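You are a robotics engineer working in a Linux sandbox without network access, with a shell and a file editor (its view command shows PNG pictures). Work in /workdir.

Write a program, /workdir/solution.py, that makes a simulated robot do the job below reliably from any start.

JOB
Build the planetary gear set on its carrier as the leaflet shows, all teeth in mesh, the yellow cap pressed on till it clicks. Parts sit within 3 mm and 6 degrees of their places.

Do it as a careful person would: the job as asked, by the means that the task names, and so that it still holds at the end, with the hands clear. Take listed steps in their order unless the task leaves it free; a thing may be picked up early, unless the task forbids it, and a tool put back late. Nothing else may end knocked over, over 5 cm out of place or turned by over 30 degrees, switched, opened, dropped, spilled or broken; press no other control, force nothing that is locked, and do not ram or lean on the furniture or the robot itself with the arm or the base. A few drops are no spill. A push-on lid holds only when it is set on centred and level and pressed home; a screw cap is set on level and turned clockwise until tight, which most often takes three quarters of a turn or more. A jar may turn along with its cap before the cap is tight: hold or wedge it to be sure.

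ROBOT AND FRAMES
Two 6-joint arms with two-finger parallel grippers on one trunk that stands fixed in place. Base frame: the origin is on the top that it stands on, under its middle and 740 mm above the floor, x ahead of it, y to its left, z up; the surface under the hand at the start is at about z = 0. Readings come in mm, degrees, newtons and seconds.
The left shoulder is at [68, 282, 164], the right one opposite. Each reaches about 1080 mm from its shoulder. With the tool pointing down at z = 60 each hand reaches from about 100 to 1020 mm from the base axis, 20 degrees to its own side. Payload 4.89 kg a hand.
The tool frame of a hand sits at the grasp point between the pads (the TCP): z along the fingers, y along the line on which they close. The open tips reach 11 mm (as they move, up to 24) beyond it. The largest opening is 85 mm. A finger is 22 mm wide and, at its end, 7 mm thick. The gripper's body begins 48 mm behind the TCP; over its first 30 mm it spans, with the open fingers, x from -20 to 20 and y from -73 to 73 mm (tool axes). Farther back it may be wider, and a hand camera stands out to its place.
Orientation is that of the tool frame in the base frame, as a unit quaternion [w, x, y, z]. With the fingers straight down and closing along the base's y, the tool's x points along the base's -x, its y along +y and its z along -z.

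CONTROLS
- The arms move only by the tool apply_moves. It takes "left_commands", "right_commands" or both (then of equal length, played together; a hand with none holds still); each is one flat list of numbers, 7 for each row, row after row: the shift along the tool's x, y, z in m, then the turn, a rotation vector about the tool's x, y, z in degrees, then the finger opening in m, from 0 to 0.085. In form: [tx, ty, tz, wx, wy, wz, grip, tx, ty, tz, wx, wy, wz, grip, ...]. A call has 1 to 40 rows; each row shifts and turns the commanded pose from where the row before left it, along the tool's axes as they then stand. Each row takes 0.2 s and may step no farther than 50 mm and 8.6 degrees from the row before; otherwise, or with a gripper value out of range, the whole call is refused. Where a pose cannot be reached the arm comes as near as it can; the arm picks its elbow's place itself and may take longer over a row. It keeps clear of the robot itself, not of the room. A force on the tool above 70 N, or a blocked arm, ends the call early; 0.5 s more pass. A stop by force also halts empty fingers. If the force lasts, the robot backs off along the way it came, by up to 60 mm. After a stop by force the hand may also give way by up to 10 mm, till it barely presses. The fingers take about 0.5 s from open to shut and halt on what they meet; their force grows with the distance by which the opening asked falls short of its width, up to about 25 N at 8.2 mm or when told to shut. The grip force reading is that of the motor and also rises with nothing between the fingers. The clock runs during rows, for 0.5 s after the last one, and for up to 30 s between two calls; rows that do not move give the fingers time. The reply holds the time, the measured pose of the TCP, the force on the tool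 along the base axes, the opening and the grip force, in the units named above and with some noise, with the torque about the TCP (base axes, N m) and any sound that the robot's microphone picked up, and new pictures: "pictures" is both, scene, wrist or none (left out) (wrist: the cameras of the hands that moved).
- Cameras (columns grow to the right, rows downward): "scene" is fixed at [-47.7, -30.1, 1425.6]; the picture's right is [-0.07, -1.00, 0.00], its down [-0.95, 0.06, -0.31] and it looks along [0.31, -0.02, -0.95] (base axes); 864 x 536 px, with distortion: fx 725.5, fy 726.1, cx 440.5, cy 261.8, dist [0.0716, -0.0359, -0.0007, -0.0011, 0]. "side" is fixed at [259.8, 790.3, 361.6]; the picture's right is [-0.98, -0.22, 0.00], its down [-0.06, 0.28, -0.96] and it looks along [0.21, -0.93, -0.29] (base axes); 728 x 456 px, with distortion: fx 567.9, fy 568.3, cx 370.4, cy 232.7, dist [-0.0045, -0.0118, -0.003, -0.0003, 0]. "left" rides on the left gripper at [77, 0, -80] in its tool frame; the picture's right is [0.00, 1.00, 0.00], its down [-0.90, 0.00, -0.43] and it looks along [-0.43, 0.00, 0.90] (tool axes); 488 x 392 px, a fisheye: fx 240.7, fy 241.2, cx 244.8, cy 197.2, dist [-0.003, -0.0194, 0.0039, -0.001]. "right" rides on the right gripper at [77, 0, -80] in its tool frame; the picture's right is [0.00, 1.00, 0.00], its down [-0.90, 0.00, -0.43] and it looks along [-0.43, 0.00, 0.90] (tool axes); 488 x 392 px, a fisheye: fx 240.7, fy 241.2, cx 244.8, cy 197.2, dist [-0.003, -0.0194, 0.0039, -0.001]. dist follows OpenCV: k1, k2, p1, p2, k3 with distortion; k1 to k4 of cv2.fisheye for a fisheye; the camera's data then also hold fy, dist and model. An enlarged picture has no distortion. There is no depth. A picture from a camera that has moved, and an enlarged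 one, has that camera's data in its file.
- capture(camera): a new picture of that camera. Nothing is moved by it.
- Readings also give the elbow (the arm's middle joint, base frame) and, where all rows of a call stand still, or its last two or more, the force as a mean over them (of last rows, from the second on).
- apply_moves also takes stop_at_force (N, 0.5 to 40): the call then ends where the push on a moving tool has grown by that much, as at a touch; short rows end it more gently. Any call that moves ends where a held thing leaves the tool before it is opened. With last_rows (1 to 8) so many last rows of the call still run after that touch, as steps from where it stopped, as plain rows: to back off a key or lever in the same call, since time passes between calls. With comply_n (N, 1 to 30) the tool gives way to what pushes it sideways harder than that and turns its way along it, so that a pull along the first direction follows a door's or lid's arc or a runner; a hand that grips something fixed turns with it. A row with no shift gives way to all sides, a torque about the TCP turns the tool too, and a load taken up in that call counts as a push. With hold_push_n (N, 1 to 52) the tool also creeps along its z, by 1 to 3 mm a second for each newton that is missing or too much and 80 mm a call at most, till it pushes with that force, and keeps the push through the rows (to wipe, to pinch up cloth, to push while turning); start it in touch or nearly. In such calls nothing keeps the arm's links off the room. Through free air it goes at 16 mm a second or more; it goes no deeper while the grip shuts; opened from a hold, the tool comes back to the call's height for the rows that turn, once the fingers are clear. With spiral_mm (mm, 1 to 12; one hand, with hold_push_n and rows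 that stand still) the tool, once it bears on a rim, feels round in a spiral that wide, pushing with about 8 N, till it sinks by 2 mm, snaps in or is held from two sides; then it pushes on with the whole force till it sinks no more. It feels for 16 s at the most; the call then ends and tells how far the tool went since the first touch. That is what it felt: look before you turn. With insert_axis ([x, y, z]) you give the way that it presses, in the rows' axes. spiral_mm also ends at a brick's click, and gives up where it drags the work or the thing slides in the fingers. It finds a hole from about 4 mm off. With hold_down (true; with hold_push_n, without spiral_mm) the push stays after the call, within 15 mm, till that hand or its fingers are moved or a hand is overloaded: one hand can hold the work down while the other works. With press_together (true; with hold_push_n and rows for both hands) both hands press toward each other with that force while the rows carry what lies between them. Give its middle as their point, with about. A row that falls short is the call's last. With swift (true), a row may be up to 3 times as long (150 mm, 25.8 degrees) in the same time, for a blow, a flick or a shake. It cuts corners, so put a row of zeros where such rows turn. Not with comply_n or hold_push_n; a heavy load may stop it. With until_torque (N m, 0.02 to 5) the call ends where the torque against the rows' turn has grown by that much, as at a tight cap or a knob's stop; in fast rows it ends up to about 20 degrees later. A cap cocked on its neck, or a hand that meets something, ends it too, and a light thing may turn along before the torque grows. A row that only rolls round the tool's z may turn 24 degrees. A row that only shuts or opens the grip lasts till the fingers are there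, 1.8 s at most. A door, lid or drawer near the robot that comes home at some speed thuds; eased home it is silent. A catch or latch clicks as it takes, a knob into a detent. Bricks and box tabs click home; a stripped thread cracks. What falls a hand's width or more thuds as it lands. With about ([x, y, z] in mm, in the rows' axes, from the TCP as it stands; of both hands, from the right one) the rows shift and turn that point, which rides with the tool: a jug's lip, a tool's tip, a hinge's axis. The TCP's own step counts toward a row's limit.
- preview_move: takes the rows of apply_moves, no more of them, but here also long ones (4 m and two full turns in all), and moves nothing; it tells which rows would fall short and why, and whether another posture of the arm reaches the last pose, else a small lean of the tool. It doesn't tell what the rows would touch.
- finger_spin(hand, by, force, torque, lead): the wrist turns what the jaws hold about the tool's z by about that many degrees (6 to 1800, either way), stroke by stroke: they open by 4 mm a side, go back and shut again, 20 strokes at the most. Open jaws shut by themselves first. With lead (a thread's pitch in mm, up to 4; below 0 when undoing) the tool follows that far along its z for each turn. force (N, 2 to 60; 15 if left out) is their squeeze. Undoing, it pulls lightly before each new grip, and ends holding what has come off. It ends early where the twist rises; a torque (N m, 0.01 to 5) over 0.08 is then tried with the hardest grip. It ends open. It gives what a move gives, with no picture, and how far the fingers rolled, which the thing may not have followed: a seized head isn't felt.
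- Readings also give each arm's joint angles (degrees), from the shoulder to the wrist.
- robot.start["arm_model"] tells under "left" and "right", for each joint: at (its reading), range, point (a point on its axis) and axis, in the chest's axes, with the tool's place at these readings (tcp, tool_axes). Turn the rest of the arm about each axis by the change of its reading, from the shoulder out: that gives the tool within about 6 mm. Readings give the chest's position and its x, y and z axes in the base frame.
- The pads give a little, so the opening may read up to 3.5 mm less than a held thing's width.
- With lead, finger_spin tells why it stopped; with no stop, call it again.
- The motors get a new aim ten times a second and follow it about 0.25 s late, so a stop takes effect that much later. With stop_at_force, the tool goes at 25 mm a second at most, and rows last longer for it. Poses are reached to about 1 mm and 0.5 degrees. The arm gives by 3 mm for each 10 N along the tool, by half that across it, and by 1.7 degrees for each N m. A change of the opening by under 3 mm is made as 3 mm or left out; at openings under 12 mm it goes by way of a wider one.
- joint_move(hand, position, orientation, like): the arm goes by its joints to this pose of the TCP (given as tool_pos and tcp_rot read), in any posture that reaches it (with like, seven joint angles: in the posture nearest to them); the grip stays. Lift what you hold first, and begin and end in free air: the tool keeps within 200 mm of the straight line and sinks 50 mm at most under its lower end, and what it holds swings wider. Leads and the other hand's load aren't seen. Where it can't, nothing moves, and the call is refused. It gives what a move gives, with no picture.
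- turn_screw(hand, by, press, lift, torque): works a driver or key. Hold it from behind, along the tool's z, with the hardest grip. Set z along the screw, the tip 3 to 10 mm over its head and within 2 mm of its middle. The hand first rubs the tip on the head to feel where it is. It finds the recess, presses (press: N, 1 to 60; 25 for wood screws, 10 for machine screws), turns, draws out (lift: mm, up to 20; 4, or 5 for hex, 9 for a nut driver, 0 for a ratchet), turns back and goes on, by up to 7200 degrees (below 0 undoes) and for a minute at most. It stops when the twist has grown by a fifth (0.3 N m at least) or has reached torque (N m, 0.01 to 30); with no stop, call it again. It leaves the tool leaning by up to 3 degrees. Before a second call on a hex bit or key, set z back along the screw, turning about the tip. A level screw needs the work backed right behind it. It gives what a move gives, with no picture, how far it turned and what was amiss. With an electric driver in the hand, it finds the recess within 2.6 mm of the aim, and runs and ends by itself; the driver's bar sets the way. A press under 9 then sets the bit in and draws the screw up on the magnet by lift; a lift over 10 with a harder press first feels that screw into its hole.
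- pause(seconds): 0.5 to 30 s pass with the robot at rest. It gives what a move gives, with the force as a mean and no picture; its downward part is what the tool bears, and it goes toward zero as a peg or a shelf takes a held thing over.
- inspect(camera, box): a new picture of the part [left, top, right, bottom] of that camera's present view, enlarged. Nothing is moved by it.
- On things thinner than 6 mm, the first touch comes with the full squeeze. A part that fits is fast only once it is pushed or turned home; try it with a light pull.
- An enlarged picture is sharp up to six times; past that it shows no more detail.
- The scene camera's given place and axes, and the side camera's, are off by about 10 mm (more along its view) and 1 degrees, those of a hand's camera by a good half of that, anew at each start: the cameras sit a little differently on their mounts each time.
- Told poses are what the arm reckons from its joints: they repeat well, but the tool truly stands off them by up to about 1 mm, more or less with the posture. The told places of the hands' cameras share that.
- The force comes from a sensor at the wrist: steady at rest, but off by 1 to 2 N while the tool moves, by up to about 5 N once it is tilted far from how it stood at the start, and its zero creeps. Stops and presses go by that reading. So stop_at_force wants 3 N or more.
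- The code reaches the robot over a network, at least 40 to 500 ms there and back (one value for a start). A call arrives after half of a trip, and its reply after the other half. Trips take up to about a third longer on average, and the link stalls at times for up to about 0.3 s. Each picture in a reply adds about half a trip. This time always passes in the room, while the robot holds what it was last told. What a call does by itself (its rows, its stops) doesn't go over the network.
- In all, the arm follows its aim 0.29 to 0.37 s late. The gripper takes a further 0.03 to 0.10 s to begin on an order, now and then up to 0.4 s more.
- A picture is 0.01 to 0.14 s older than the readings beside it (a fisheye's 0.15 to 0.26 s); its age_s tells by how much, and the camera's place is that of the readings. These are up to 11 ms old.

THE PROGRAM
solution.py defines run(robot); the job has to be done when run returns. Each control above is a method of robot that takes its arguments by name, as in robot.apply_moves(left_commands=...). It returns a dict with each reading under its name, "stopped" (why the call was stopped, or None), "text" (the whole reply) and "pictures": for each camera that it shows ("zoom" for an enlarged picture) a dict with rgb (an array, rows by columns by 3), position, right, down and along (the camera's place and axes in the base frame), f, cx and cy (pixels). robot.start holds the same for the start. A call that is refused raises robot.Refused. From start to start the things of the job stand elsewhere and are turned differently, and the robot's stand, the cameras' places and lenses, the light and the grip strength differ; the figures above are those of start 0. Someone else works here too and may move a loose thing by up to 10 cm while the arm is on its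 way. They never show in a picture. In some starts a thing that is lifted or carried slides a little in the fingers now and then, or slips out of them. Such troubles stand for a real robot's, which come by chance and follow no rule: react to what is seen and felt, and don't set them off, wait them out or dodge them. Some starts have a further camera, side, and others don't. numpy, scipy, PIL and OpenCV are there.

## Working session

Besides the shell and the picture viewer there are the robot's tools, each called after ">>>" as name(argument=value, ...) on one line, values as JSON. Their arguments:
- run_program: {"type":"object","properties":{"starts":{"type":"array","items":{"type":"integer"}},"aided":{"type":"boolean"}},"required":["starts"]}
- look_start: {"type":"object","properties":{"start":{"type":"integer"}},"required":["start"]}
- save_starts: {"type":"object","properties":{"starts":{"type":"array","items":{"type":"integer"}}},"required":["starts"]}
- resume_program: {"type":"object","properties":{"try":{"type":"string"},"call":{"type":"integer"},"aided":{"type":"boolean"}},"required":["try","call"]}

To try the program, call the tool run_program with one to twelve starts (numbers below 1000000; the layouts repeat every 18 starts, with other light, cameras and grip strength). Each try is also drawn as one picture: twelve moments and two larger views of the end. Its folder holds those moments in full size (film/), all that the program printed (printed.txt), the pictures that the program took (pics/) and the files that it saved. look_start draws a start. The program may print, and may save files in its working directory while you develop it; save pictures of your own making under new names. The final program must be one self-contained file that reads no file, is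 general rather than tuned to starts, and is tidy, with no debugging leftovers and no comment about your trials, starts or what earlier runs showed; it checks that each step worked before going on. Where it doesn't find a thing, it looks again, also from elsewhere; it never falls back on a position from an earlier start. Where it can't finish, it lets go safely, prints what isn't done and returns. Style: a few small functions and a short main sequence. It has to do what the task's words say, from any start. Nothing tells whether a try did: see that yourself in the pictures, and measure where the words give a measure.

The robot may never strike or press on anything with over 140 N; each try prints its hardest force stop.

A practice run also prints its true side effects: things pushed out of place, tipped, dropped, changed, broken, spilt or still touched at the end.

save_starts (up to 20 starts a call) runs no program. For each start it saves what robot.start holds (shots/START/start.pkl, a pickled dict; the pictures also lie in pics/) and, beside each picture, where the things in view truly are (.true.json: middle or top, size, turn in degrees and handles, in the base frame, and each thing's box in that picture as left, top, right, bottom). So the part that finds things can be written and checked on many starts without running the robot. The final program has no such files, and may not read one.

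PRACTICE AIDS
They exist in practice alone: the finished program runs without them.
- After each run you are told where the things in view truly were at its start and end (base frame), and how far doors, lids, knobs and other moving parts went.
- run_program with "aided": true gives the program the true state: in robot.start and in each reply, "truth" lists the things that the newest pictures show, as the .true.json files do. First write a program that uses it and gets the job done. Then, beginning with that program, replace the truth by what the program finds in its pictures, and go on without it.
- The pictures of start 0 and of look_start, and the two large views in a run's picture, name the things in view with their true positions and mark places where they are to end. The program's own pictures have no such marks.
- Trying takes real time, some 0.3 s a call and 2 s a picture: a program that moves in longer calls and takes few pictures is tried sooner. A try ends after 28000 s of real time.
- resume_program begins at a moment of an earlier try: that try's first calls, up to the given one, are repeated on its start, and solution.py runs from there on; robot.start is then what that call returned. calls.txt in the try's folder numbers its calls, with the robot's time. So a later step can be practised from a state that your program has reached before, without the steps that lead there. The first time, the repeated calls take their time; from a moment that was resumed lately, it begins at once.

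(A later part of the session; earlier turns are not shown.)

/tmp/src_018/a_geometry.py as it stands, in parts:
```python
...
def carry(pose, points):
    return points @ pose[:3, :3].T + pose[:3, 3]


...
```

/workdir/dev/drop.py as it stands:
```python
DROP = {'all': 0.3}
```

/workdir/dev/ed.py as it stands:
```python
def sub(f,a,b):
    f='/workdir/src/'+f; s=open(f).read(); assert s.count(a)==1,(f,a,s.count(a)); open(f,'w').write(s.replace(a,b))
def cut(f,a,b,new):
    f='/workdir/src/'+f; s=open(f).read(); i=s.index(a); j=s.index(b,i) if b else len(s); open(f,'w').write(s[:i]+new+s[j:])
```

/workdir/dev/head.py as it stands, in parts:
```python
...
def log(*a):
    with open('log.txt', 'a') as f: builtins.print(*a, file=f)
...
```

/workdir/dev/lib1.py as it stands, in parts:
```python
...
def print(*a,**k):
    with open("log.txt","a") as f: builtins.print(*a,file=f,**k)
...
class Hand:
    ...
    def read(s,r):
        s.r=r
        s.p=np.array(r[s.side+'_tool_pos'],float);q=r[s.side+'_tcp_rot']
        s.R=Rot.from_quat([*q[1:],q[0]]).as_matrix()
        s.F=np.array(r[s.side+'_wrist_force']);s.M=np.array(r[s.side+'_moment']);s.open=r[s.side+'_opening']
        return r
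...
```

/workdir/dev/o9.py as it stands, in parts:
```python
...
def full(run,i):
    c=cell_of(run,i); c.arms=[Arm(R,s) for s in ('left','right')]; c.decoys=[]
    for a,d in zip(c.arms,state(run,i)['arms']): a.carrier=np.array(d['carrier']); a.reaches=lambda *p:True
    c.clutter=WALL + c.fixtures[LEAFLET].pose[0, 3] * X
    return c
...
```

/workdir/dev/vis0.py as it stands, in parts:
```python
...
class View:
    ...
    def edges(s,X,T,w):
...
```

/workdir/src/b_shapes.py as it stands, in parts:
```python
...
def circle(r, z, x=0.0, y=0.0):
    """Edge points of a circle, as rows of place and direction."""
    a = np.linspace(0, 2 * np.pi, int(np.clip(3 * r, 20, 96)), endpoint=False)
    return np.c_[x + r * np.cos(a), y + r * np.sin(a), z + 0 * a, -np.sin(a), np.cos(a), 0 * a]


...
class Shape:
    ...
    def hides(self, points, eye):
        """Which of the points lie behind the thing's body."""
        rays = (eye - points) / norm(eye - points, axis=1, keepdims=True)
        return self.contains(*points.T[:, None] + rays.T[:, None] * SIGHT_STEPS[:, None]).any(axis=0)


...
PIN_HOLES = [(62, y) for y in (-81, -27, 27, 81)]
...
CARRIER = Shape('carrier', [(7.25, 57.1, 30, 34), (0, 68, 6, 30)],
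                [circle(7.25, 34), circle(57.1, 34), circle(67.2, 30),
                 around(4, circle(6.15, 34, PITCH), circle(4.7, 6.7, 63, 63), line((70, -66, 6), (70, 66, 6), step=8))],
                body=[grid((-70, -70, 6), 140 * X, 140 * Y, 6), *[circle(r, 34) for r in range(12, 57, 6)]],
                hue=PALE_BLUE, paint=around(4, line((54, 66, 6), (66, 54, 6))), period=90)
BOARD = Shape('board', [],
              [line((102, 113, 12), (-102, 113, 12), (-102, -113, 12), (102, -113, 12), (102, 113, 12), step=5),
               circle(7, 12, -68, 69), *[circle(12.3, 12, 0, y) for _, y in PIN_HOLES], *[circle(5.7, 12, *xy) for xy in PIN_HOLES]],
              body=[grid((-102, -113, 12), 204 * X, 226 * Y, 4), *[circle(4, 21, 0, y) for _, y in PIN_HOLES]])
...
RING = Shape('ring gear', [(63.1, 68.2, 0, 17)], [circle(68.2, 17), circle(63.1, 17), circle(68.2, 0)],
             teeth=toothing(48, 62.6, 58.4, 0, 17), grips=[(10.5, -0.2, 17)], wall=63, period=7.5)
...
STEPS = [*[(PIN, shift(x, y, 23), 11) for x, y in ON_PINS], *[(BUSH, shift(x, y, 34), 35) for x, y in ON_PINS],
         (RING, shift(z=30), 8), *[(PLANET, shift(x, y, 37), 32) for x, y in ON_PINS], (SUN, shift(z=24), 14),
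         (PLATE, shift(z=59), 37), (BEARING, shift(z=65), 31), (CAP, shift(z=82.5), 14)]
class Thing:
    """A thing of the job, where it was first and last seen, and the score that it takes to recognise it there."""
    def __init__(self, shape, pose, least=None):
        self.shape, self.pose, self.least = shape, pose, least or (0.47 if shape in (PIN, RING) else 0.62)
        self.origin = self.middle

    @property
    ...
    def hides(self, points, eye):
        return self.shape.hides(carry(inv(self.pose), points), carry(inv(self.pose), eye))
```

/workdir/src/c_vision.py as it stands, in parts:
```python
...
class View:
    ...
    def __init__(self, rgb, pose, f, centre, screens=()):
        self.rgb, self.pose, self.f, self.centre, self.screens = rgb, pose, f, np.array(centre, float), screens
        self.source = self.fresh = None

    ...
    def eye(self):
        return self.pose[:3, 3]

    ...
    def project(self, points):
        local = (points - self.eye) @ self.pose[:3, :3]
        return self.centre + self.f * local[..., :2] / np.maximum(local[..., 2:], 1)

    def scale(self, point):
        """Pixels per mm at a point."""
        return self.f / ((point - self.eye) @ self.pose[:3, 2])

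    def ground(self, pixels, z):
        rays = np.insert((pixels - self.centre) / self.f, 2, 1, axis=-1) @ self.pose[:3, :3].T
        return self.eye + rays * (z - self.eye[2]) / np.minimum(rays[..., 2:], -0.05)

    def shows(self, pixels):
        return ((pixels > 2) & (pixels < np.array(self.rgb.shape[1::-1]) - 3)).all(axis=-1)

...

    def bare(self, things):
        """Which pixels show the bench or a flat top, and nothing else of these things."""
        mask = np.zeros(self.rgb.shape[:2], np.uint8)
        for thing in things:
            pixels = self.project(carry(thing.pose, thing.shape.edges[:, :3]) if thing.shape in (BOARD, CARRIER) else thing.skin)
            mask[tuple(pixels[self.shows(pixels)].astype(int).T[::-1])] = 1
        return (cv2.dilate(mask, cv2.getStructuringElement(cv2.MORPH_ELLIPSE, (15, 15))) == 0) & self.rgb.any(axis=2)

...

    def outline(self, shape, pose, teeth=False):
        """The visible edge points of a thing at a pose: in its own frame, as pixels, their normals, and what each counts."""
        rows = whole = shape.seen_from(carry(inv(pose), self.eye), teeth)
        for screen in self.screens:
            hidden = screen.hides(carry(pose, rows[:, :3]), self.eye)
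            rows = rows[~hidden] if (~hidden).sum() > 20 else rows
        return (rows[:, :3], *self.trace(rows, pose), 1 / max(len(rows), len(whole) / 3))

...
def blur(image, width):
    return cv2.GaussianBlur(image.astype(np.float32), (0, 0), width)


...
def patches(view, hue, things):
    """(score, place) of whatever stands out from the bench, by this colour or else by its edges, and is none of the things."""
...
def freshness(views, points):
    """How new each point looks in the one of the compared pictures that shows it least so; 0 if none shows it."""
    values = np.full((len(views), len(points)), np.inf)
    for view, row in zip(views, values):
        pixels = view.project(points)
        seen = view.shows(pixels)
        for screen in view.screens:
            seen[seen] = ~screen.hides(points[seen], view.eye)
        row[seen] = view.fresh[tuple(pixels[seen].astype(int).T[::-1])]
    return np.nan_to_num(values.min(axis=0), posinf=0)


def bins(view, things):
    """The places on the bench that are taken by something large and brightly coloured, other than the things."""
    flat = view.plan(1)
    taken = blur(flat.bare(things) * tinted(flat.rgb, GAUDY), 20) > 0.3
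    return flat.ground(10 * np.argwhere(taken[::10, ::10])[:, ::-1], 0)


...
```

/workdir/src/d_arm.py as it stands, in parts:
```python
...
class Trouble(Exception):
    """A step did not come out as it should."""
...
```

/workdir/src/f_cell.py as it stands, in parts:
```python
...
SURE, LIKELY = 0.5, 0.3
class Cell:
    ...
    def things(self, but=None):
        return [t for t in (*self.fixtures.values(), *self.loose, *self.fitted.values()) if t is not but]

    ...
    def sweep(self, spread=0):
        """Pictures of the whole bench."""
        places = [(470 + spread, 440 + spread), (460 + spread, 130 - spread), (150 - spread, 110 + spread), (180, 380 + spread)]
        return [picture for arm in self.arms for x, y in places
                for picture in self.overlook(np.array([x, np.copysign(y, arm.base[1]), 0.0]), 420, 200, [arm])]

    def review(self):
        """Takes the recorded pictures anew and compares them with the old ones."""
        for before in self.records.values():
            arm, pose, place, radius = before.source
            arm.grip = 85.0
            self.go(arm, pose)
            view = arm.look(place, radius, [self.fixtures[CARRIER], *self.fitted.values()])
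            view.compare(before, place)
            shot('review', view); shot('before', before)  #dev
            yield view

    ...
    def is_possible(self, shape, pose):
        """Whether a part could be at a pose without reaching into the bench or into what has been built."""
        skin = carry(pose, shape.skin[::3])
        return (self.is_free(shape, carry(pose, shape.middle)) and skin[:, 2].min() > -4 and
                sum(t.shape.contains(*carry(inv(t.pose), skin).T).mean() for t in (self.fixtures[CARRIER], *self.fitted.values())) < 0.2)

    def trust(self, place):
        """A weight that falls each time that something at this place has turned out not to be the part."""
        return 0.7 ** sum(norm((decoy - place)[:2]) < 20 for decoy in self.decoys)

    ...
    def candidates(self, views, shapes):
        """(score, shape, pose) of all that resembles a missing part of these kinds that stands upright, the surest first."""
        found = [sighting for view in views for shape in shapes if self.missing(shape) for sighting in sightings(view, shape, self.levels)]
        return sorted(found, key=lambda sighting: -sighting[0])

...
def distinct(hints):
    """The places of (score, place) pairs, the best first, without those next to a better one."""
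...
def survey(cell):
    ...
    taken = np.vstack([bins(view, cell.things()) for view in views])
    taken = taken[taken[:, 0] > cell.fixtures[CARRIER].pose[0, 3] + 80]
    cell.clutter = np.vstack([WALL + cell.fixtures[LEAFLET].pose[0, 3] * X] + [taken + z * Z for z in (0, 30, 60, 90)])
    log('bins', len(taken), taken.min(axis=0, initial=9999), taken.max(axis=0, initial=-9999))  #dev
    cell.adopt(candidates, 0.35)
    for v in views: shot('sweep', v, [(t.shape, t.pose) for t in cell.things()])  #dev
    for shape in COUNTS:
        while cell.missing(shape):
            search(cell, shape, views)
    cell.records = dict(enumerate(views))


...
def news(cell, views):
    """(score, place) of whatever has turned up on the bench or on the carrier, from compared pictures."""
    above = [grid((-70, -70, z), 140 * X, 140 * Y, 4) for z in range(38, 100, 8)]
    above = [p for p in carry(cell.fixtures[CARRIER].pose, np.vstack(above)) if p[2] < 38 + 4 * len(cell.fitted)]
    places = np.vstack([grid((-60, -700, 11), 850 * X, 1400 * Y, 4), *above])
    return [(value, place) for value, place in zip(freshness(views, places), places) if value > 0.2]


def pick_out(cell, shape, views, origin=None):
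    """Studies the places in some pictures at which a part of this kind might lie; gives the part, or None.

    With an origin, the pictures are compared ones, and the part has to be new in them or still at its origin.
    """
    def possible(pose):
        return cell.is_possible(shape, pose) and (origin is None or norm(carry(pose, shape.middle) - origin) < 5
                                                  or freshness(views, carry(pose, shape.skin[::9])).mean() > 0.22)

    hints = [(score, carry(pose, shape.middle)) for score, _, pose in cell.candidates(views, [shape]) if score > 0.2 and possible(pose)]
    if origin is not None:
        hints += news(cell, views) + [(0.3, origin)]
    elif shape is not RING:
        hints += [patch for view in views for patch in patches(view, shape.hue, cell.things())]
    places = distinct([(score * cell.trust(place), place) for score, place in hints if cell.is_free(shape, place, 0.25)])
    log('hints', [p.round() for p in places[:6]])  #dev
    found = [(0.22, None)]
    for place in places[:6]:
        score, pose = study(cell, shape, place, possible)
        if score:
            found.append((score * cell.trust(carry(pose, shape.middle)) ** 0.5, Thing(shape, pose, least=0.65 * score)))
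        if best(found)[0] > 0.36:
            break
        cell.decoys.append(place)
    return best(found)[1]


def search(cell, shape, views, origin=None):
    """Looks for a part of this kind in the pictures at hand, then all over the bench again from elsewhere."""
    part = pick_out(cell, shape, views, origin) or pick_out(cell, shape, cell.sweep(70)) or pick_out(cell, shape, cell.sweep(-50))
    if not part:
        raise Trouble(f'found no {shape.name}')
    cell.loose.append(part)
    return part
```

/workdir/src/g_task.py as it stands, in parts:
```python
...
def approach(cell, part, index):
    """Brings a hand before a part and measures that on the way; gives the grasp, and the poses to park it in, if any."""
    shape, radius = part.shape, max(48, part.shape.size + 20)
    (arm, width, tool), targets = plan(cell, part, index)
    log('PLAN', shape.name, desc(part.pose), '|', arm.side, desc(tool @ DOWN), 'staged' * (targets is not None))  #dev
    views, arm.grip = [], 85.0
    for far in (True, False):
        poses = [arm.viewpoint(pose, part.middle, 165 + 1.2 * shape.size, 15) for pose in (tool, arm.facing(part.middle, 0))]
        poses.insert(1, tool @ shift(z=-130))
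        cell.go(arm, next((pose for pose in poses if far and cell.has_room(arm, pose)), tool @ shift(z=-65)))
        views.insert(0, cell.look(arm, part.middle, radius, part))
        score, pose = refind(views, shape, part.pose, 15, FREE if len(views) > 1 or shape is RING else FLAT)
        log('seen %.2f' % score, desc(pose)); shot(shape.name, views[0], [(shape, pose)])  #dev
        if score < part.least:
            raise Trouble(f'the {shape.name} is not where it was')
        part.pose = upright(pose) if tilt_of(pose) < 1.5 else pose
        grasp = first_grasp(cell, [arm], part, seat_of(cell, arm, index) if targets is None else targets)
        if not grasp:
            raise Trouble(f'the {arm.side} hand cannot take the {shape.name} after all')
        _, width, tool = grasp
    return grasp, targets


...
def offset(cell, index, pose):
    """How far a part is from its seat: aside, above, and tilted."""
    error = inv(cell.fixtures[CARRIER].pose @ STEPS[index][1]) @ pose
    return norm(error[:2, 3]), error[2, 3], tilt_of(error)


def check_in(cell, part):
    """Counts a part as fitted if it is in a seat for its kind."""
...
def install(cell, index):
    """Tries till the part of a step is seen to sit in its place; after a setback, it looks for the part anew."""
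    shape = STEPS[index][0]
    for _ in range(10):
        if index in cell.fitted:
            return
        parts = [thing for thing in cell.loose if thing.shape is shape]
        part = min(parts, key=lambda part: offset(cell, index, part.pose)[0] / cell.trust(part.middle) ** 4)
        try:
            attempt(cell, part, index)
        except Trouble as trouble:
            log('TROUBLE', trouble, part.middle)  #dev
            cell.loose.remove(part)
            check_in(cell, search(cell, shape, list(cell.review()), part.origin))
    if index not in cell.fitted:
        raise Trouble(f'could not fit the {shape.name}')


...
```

```bash
cd /workdir; cat > dev/rep.sh <<'E'
#!/bin/bash
# short report of runs
for d in "$@"; do echo "== $d $(tail -1 $d/printed.txt | cut -c1-100)"; grep -n 'STEP\|^DROP\|leant\|blocked\|TROUBLE\|^study\|^hints\|PRESS\|staged\|left the tool\|shot p.*_study\|^held .* \(-\?[3-9]\|1[0-9]\)\.[0-9]* *\] turned' $d/log.txt | sed 's/  */ /g;s/array//g;s/\.\([],)]\)/\1/g;s/\.0\([],]\)/\1/g' | awk '/STEP/{st=$2; next} /shot p/{if(p){sub(/.*shot /,""); print "       ",$0}; p=0; next} {p=/study/; print "  s" st, $0}' | sed "s/miss.*open/open/;s/stopped in row \([0-9]*\).*left the tool.*/SLIP row \1/;s/TROUBLE/T/;s/[()']//g;s/planet pin/pin/g;s/flanged //g" | cut -c1-150 | tail -n +${S:-1} | head -${N:-24}; done
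E
N=42 dev/rep.sh runs/019_start15 runs/019_start4
```

```text
== runs/019_start15 Not done: could not fit the pin. Still to be fitted: pin, pin, bush, bush, bush, bush, ring gear, pl
  s2 136:DROP pin
  s2 138:T the pin slipped out of the fingers [344.57 -0.8 53.78]
  s2 149:T the pin is not in its place [344.61 -0.84 76.78]
  s2 179:hints [[424, 183, 35], [427, 289, 11], [424, 231, 35], [350, 7, 38]]
  s2 182:study pin [424.2 182.71 35. ] 0.50 [427.34 184.14 10.03] tilt 10.9 yaw 154.3
        p042_study [bush, [489, 371, 9], 99, pin, [348, 4, 52], 14]
  s2 192:T the pin is not where it was [419.46 189.17 32.65]
  s2 222:hints [[425, 182, 35], [427, 289, 11], [427, 237, 11], [350, 7, 38]]
  s2 225:study pin [424.5 182.15 35. ] 0.51 [427.48 183.78 9.26] tilt 11.1 yaw 154.2
        p064_study [bush, [489, 371, 9], 99, pin, [348, 4, 52], 14]
  s2 235:T the pin is not where it was [419.63 188.42 31.9 ]
  s2 265:hints [[425, 182, 35], [427, 289, 11], [424, 230, 35], [350, 7, 38]]
  s2 268:study pin [424.72 182.5 35. ] 0.52 [426.66 182.19 3.95] tilt 10.0 yaw 103.3
        p086_study [bush, [489, 371, 9], 99, pin, [348, 4, 52], 14]
  s2 278:T the pin is not where it was [421.17 188.47 26.57]
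  s2 308:hints [[424, 182, 35], [431, 289, 11], [424, 230, 35], [350, 7, 38]]
  s2 311:study pin [424.03 182.45 35. ] 0.54 [426.51 181.51 2.61] tilt 10.1 yaw 103.3
        p108_study [bush, [489, 371, 9], 99, pin, [348, 4, 52], 14]
  s2 321:T the pin is not where it was [422.03 187.63 25.31]
  s2 351:hints [[424, 182, 35], [427, 289, 11], [431, 237, 11], [350, 7, 38]]
  s2 354:study pin [424.24 182.47 35. ] 0.51 [427.3 183.67 9.83] tilt 11.2 yaw 154.1
        p130_study [bush, [489, 371, 9], 99, pin, [348, 4, 52], 14]
  s2 364:T the pin is not where it was [419.58 188.45 32.36]
  s2 394:hints [[424, 182, 35], [427, 289, 11], [431, 237, 11], [350, 7, 38], [-24, 289, 11]]
  s2 397:study pin [424.28 182.12 35. ] 0.53 [426.37 181.82 3.76] tilt 10.0 yaw 103.3
        p152_study [bush, [489, 371, 9], 99, pin, [348, 4, 52], 14]
  s2 407:T the pin is not where it was [421.01 187.48 26.37]
  s2 437:hints [[424, 183, 35], [427, 289, 11], [424, 230, 35], [350, 7, 38]]
  s2 440:study pin [424.48 182.81 35. ] 0.54 [426.41 181.71 3.27] tilt 10.0 yaw 153.9
        p174_study [bush, [489, 371, 9], 99, pin, [348, 4, 52], 14]
  s2 450:T the pin is not where it was [421.13 188.1 25.93]
  s2 480:hints [[424, 182, 35], [427, 289, 11], [424, 230, 35], [353, 7, 38]]
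  s2 483:study pin [424.31 182.34 35. ] 0.51 [427.39 184.05 9.52] tilt 10.6 yaw 154.3
        p196_study [bush, [489, 371, 9], 99, pin, [348, 4, 52], 14]
  s2 493:T the pin is not where it was [420.08 188.69 32.25]
  s2 523:hints [[425, 183, 35], [427, 289, 11], [424, 230, 35], [353, 7, 38]]
  s2 526:study pin [424.69 182.65 35. ] 0.51 [427.36 183.72 8.88] tilt 10.7 yaw 154.2
        p218_study [bush, [489, 371, 9], 99, pin, [348, 4, 52], 14]
  s2 536:T the pin is not where it was [419.75 187.56 31.49]
  s2 566:hints [[425, 182, 35], [427, 289, 11], [424, 230, 35], [350, 7, 38]]
  s2 569:study pin [424.78 182.24 35. ] 0.53 [426.2 182.04 3.78] tilt 9.7 yaw 103.3
        p240_study [bush, [489, 371, 9], 99, pin, [348, 4, 52], 14]
== runs/019_start4 Not done: could not fit the pin. Still to be fitted: pin, bush, bush, bush, bush, ring gear, planet 
  s 66:hints [[ 381, -388, 12], [526, 305, 12], [ 389, -304, 12], [ 456, -353, 12], [ 13, -165, 12], [ 82, 195, 12]]
  s 70:study sun gear [ 380.6 -387.99 12. ] 0.09 [ 361.02 -389.29 10.79] tilt 55.2 yaw -31.6
        p009_study [sun gear, [552, 296, 18], 109]
  s 76:study sun gear [525.57 304.57 12. ] 0.40 [517.09 293.77 29.37] tilt 109.3 yaw 16.6
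        p011_study [sun gear, [552, 296, 18], 109]
  s2 144:DROP pin
  s2 146:T a hand was held up on its way [362.62 65.72 53.45]
  s2 150:T the pin is not in its place [362.6 65.67 76.45]
  s2 180:hints [[343, 122, 11], [426, 182, 35], [367, 130, 11], [426, 230, 35], [427, 293, 11]]
  s2 183:study pin [343.05 121.65 11. ] 0.45 [373.25 131.05 4.86] tilt 89.6 yaw -156.9
        p043_study [pin, [353, 121, 5], 90, sun gear, [552, 296, 18], 109]
  s3 225:DROP pin
  s3 227:T a hand was held up on its way [391.47 31.63 92.58]
  s3 231:T the pin is not in its place [391.47 31.45 115.58]
  s3 261:hints [[425, 182, 35], [443, 142, 11], [467, 130, 11], [425, 230, 35], [427, 297, 11], [427, 353, 11]]
  s3 264:study pin [425.23 182.37 35. ] 0.50 [426.78 186.17 12.84] tilt 6.1 yaw 0.2
        p070_study [pin, [455, 139, 5], 90, sun gear, [552, 296, 18], 109]
  s3 274:T the pin is not where it was [422.54 186.64 35.87]
  s3 304:hints [[425, 182, 35], [447, 138, 11], [427, 237, 11], [427, 297, 11], [427, 345, 11], [471, 126, 11]]
  s3 307:study pin [424.9 182.41 35. ] 0.50 [426.39 184.93 8.31] tilt 6.5 yaw 0.1
        p092_study [pin, [455, 139, 5], 90, sun gear, [552, 296, 18], 109]
  s3 317:T the pin is not where it was [423.04 186.95 31.13]
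  s3 347:hints [[426, 183, 35], [443, 142, 11], [467, 126, 11], [426, 230, 35], [427, 293, 11], [427, 345, 11]]
  s3 350:study pin [425.61 182.96 35. ] 0.48 [426.54 185.04 9.05] tilt 5.9 yaw 0.1
        p114_study [pin, [455, 139, 5], 90, sun gear, [552, 296, 18], 109]
  s3 360:T the pin is not where it was [422.86 186.44 31.88]
  s3 390:hints [[426, 183, 35], [443, 142, 11], [467, 130, 11], [427, 237, 11], [427, 293, 11], [427, 345, 11]]
  s3 393:study pin [425.6 182.67 35. ] 0.49 [426.72 186.64 13.09] tilt 5.4 yaw -0.0
        p136_study [pin, [455, 139, 5], 90, sun gear, [552, 296, 18], 109]
  s3 403:T the pin is not where it was [423.09 186.38 36.14]
  s3 433:hints [[425, 182, 35], [447, 138, 11], [425, 230, 35], [427, 293, 11], [427, 345, 11], [471, 130, 11]]
  s3 436:study pin [424.95 182.3 35. ] 0.51 [426.84 186.1 12.65] tilt 6.4 yaw 0.2
        p158_study [pin, [455, 139, 5], 90, sun gear, [552, 296, 18], 109]
  s3 446:T the pin is not where it was [422.51 186.57 35.62]
  s3 476:hints [[425, 183, 35], [443, 142, 11], [467, 130, 11], [427, 237, 11], [427, 293, 11], [427, 345, 11]]
  s3 479:study pin [424.86 182.68 35. ] 0.51 [426.17 186.62 13.68] tilt 5.8 yaw -0.0
        p180_study [pin, [455, 139, 5], 90, sun gear, [552, 296, 18], 109]
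  s3 489:T the pin is not where it was [422.5 186.4 36.72]
  s3 519:hints [[426, 183, 35], [447, 138, 11], [426, 230, 35], [427, 293, 11], [427, 345, 11], [471, 126, 11]]
  s3 522:study pin [425.54 182.56 35. ] 0.49 [426.76 185.03 9.31] tilt 6.4 yaw 154.3
        p202_study [pin, [455, 139, 5], 90, sun gear, [552, 296, 18], 109]
  s3 532:T the pin is not where it was [422.91 186.85 32.18]
```

```bash
cd /workdir && cat > /tmp/e.py <<'E'
exec(open('/workdir/dev/ed.py').read())
sub('b_shapes.py',"        self.origin = self.middle\n","        self.origin = pose\n")
sub('b_shapes.py',"SLOPE =","SOCKETS = np.vstack([circle(r, 12, x, y) for _, y in PIN_HOLES for x, r in ((62, 2), (0, 3), (0, 9))])[:, :3]\nSLOPE =")
sub('c_vision.py',"self.source = self.fresh = None","self.source = self.changed = self.fresh = None")
cut('c_vision.py','    def bare(','    def outline(','''    def apart(self, points):
        """Which pixels are well apart from these points."""
        mask, pixels = np.zeros(self.rgb.shape[:2], np.uint8), self.project(points)
        mask[tuple(pixels[self.shows(pixels)].astype(int).T[::-1])] = 1
        return cv2.dilate(mask, cv2.getStructuringElement(cv2.MORPH_ELLIPSE, (15, 15))) == 0

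    def bare(self, things):
        """Which pixels show the bench or a flat top, and nothing else of these things."""
        marks = [carry(t.pose, t.shape.edges[:, :3]) if t.shape in (BOARD, CARRIER) else t.skin for t in things]
        return self.apart(np.vstack(marks)) & self.rgb.any(axis=2)

    def compare(self, before, place, sockets):
        """Notes where the picture differs from an earlier one of the place, and how much with new edges there is round each pixel."""
        pixels = before.project(self.ground(np.indices(self.rgb.shape[1::-1]).T, place[2])).astype(np.float32)
        old = cv2.remap(before.tone, pixels, None, cv2.INTER_LINEAR, borderMode=cv2.BORDER_REPLICATE)
        tone = self.tone * np.median(old / self.tone, axis=(0, 1))
        self.changed = (np.maximum(tone - cv2.dilate(old, None), cv2.erode(old, None) - tone).max(axis=2) > 9) & before.shows(pixels)
        edged = blur(norm(self.flow, axis=2), 2 * self.scale(place)) > 0.2
        self.fresh = blur(self.changed & edged & self.apart(sockets), 4 * self.scale(place))

    def sample(self, image, points):
        """The values of an image at the points, NaN for those that are out of the picture or screened."""
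        pixels, values = self.project(points), np.full(len(points), np.nan)
        seen = self.shows(pixels)
        for screen in self.screens:
            seen[seen] = ~screen.hides(points[seen], self.eye)
        values[seen] = image[tuple(pixels[seen].astype(int).T[::-1])]
        return values

''')
cut('c_vision.py','    values = np.full((len(views)','def bins(','''    return np.nan_to_num(np.fmin.reduce([view.sample(view.fresh, points) for view in views]))


''')
sub('f_cell.py',"view.compare(before, place)","view.compare(before, place, carry(self.fixtures[BOARD].pose, SOCKETS))")
cut('f_cell.py','def pick_out(','    places = distinct(','''def pick_out(cell, shape, views):
    """Studies the places in some pictures at which a part of this kind might lie; gives the part, or None.

    In compared pictures, it has to be something new.
    """
    def possible(pose):
        return cell.is_possible(shape, pose) and not (compared and freshness(views, carry(pose, shape.skin[::9])).mean() < 0.22)

    compared = any(view.fresh is not None for view in views)
    hints = [(score, carry(pose, shape.middle)) for score, _, pose in cell.candidates(views, [shape]) if score > 0.2 and possible(pose)]
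    if compared:
        hints += news(cell, views)
    elif shape is not RING:
        hints += [patch for view in views for patch in patches(view, shape.hue, cell.things())]
''')
cut('f_cell.py','def search(',None,'''def search(cell, shape, views):
    """Looks for a part of this kind in the pictures at hand, then all over the bench again from elsewhere."""
    part = pick_out(cell, shape, views) or pick_out(cell, shape, cell.sweep(70)) or pick_out(cell, shape, cell.sweep(-50))
    if not part:
        raise Trouble(f'found no {shape.name}')
    return part


def recover(cell, part):
    """Finds a part that was lost sight of, by what has changed since the pictures on record were taken."""
    views, skin = list(cell.review()), carry(part.origin, part.shape.skin)
    changes = np.concatenate([view.sample(view.changed, skin) for view in views])
    log('origin changed %.2f' % np.nanmean(np.r_[changes, 1]), 'trust %.2f' % cell.trust(skin.mean(axis=0)))  #dev
    if np.nanmean(np.r_[changes, 1]) < 0.1 and cell.trust(skin.mean(axis=0)) > 0.6:
        return Thing(part.shape, part.origin, LIKELY)
    return search(cell, part.shape, views)
''')
sub('f_cell.py',"            search(cell, shape, views)\n","            cell.loose.append(search(cell, shape, views))\n")
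sub('g_task.py',"""            check_in(cell, search(cell, shape, list(cell.review()), part.origin))
""","""            cell.loose.append(recover(cell, part))
            check_in(cell, cell.loose[-1])
""")
sub('g_task.py',"""        if score < part.least:
""","""        if score < part.least:
            cell.decoys.append(part.middle)
""")
E
python3 /tmp/e.py; cat > dev/p3.py <<'E'
exec(open('/workdir/dev/o9.py').read().split("if __name__")[0])
def reviews(run):
    L=open(run+'/log.txt').read().split('\n'); st=0; cur=[]
    for l in L:
        if l.startswith('STEP'): st=int(l.split()[1])
        m=re.search(r'shot (p\d+_(review|before))',l)
        if m: cur.append(run+'/'+m[1]+'.pkl')
        elif l.startswith(('hints','origin')) and cur: yield st,cur; cur=[]
def compared(c,fs):
    V=[]
    for a,b in zip(fs[::2],fs[1::2]):
        v,o=rd(a)[0],rd(b)[0]; z=50 if v.eye[2]<300 else 0
        v.compare(o,v.ground(np.array([244,244]),z),carry(c.fixtures[BOARD].pose,SOCKETS)); V.append(v)
    return V
if __name__=='__main__':
  for run,n in (('runs/019_start15',1),('runs/019_start4',2)):
    for st,fs in list(reviews(run))[:n]:
        c=full(run,st); part=min([t for t in c.loose if t.shape is STEPS[st][0]],key=lambda t:offset(c,st,t.pose)[0])
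        V=compared(c,fs); t=time.time()
        print(run,st,[(t.shape.name[:3],round(np.nanmean(np.concatenate([v.sample(v.changed,t.skin) for v in V])),2)) for t in [part]+c.loose])
        c.loose.remove(part); H=news(c,V); D=distinct(H)
        print('  ',[('%.2f'%[s for s,q in H if q is p][0],p.round().tolist()) for p in D[:6]],'%.1fs'%(time.time()-t))
        print('  ',[('%.2f'%s,'%.2f'%freshness(V,carry(p,part.shape.skin[::9])).mean(),p[:3,3].round().tolist()) for s,_,p in c.candidates(V,[part.shape])[:5]],'%.1fs'%(time.time()-t))
  k=[i for i,v in enumerate(V) if v.shows(v.project(np.array([455,139,5])))]+[8]
  cv2.imwrite('v/a.png',np.vstack([np.hstack([V[i].rgb[:,:,::-1] for i in k]),np.hstack([np.dstack([V[i].changed*120,V[i].fresh*255,V[i].fresh*255]).astype(np.uint8) for i in k])]))
E
python3 dev/p3.py
```

```text
Traceback (most recent call last):
  File "/workdir/dev/p3.py", line 1, in <module>
    exec(open('/workdir/dev/o9.py').read().split("if __name__")[0])
    ~~~~^^^^^^^^^^^^^^^^^^^^^^^^^^^^^^^^^^^^^^^^^^^^^^^^^^^^^^^^^^^
  File "<string>", line 1
    exec(open('/workdir/dev/o3.py').read().split("
                                                 ^
SyntaxError: unterminated string literal (detected at line 1)
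```

View /workdir/v/a.png

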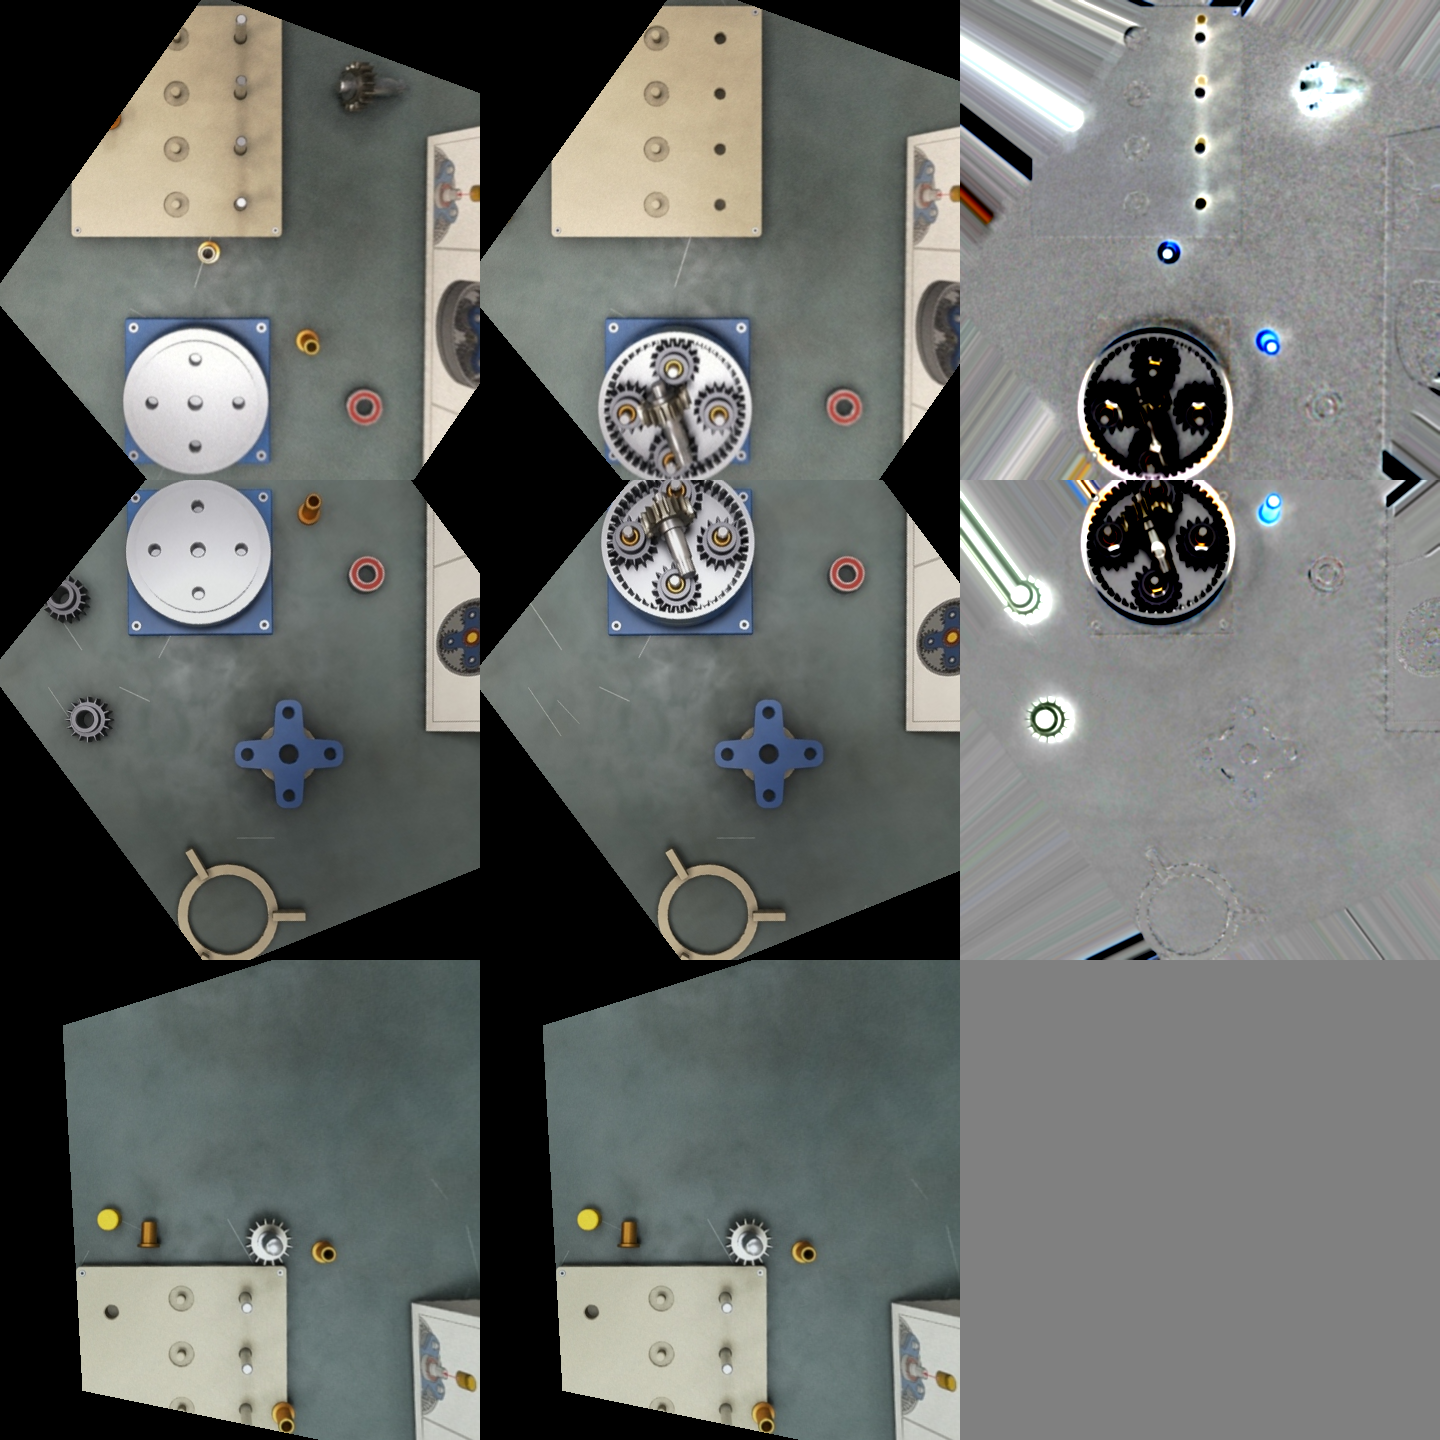

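```bash
cd /workdir; ls; ls src dev runs; wc -l src/*; cat mk.sh; cat dev/head.py; cat dev/drop.py
```

```text
__pycache__
dev
mk.sh
mont.py
pics
runs
shots
solution.py
src
start0
tr.py
v
dev:
ax_bearing.pkl
ax_bush.pkl
ax_cap.pkl
ax_pin.pkl
ax_planet.pkl
ax_sun.pkl
d0_left.pkl
d0_right.pkl
d_left.pkl
d_right.pkl
drop.py
e1.py
e2.py
e3.py
e4.py
e5.py
ed.py
head.py
lib0.py
lib1.py
m1.py
m2.py
m3.py
m4.py
m5.py
o.py
o1.py
o2.py
o3.py
o4.py
o5.py
o6.py
o7.py
o8.py
o9.py
p1.py
p2.py
p3.py
rep.sh
t.py
t1.py
t2.py
t3.py
t4.py
t5.py
vis0.py
x1.py
x2.py

runs:
002_start0
003_start0
004_start0
006_start0
007_start7
008_start108
008_start109
008_start110
009_start111
009_start112
009_start113
009_start114
009_start115
009_start117
009_start119
009_start121
009_start123
009_start124
010_start0
011_start0
012_start0
013_start0
013_start19
014_start13
014_start19
014_start5
014_start6
015_start0
015_start13
015_start19
015_start2
015_start4
015_start9
016_start15
016_start16
016_start2
016_start4
017_start15
017_start2
017_start4
018_start15
018_start2
018_start4
019_start15
019_start4

src:
a_geometry.py
b_shapes.py
c_vision.py
d_arm.py
e_plan.py
f_cell.py
g_task.py
   66 src/a_geometry.py
  164 src/b_shapes.py
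  320 src/c_vision.py
  174 src/d_arm.py
   74 src/e_plan.py
  270 src/f_cell.py
  360 src/g_task.py
 1428 total
#!/bin/bash
# dev build: mk.sh extra files...
cd /workdir; cat src/[a-z]_*.py dev/head.py "$@" > solution.py; python3 -m py_compile solution.py
import builtins, pickle, time
np.set_printoptions(precision=2, suppress=True, linewidth=220)
def log(*a):
    with open('log.txt', 'a') as f: builtins.print(*a, file=f)
def odd(r):
    return [l for l in r['text'].split('\n') if not l.startswith(('left_', 'right_', 'time', 'chest', 'stopped', 'head')) and 'allow' not in l] or ''
def desc(p): return '%s tilt %.1f yaw %.1f' % (p[:3, 3], tilt_of(p), bearing_of(upright(p)[:3, 0]))
SHOT, TRUTH = [0], []
def shot(name, v, items=(), keep=True):
    SHOT[0] += 1; name = 'p%03d_%s' % (SHOT[0], name.replace(' ', '_'))
    im = v.rgb[:, :, ::-1].copy()
    if keep:
        pickle.dump(dict(jpg=cv2.imencode('.jpg', im, [cv2.IMWRITE_JPEG_QUALITY, 97])[1], pose=v.pose, f=v.f, centre=v.centre, screens=[(x.shape.name, x.pose) if isinstance(x, Thing) else ('hand', vars(x)) for x in v.screens], items=[(s.name, p) for s, p in items], truth=list(TRUTH)), open(name + '.pkl', 'wb'))
    for sh, pose in items:
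        for u in v.outline(sh, pose, True)[1]:
            if np.abs(u).max() < 5000: cv2.circle(im, tuple(np.round(u * 16).astype(int)), 12, (255, 0, 255), -1, cv2.LINE_AA, 4)
    cv2.imwrite(name + '.jpg', im); log('   shot', name, [(t['name'], t['centre'], t['tilt']) for t in TRUTH if t['tilt'] > 5] or '')
def resumed(robot):
    if 'arm_model' not in robot.start:
        robot.start['arm_model'] = {'left': {'point': [[60, 420, 0]]}, 'right': {'point': [[60, -420, 0]]}}
    if 'left' not in robot.start['pictures']:
        T = []
        for c in ('left', 'right', 'scene'):
            r = robot.capture(camera=c); robot.start['pictures'][c] = r['pictures'][c]; T += r.get('truth', [])
        robot.start['truth'] = T
    return Counted(robot)
class Counted:
    def __init__(s, robot): s.r, s.start, s.Refused, s.n, s.fuse = robot, robot.start, robot.Refused, 0, None
    def __getattr__(s, k):
        def call(**kw):
            s.n += 1
            dropped = k == 'apply_moves' and s.fuse and burn(s, kw)
            r = getattr(s.r, k)(**kw)
            if dropped: r['stopped'] = 'test drop'
            if r.get('truth'): TRUTH[:] = r['truth']
            return r
        return call
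STATE = None
def dump(cell, index):
    T = lambda t: (t.shape.name, t.pose.tolist())
    n = cell.arms[0].robot.n
    log('STEP', index, 'call', n, 'time', max(a.reply['time_s'] for a in cell.arms), 'cpu %.0f' % time.process_time())
    st = dict(index=index, call=n, arms=[{k: np.array(getattr(a, k)).tolist() for k in ('mount', 'carrier', 'aim', 'grip')} for a in cell.arms], fixtures=[T(t) for t in cell.fixtures.values()], loose=[T(t) for t in cell.loose], fitted={k: T(t) for k, t in cell.fitted.items()})
    open('state_%02d.txt' % index, 'w').write('STATE = ' + repr(st) + '\n')
def restore(cell):
    if not STATE: return None
    K = {s.name: s for s in globals().values() if isinstance(s, Shape)}
    T = lambda n, p: Thing(K[n], np.array(p))
    for a, d in zip(cell.arms, STATE['arms']):
        for k, v in d.items(): setattr(a, k, np.array(v) if k != 'grip' else v)
    cell.fixtures = {K[n]: T(n, p) for n, p in STATE['fixtures']}
    cell.loose = [T(*t) for t in STATE['loose']]
    cell.fitted = {k: T(*t) for k, t in STATE['fitted'].items()}
    cell.arms[0].robot.n += STATE['call']
    return STATE['index']

DROP, RNG = {}, np.random.default_rng()
def maybe_drop(load):
    load.arm.robot.fuse = [load, RNG.integers(3, 20)] if RNG.random() < DROP.get(load.part.shape.name, DROP.get('all', 0)) else None
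def burn(s, kw):
    load, n = s.fuse; key = load.arm.side + '_commands'
    if key not in kw: return False
    rows = np.array(kw[key]).reshape(-1, 7)
    if len(kw) > 1:
        s.fuse = None
        if RNG.random() < 0.5: return False
        rows, n = rows[:1] * 0, 0
        for k in list(kw): kw.pop(k)
    elif n >= len(rows):
        s.fuse[1] -= len(rows); return False
    s.fuse = None
    rows = np.vstack([rows[:n + 2], np.zeros((6, 7))]); rows[n:, 6] = min(85, load.width + 16) / 1000; rows[-4:, 6] = 0
    kw[key] = [float(v) for v in rows.ravel()]
    log('DROP', load.part.shape.name)
    return True
DROP = {'all': 0.3}
```

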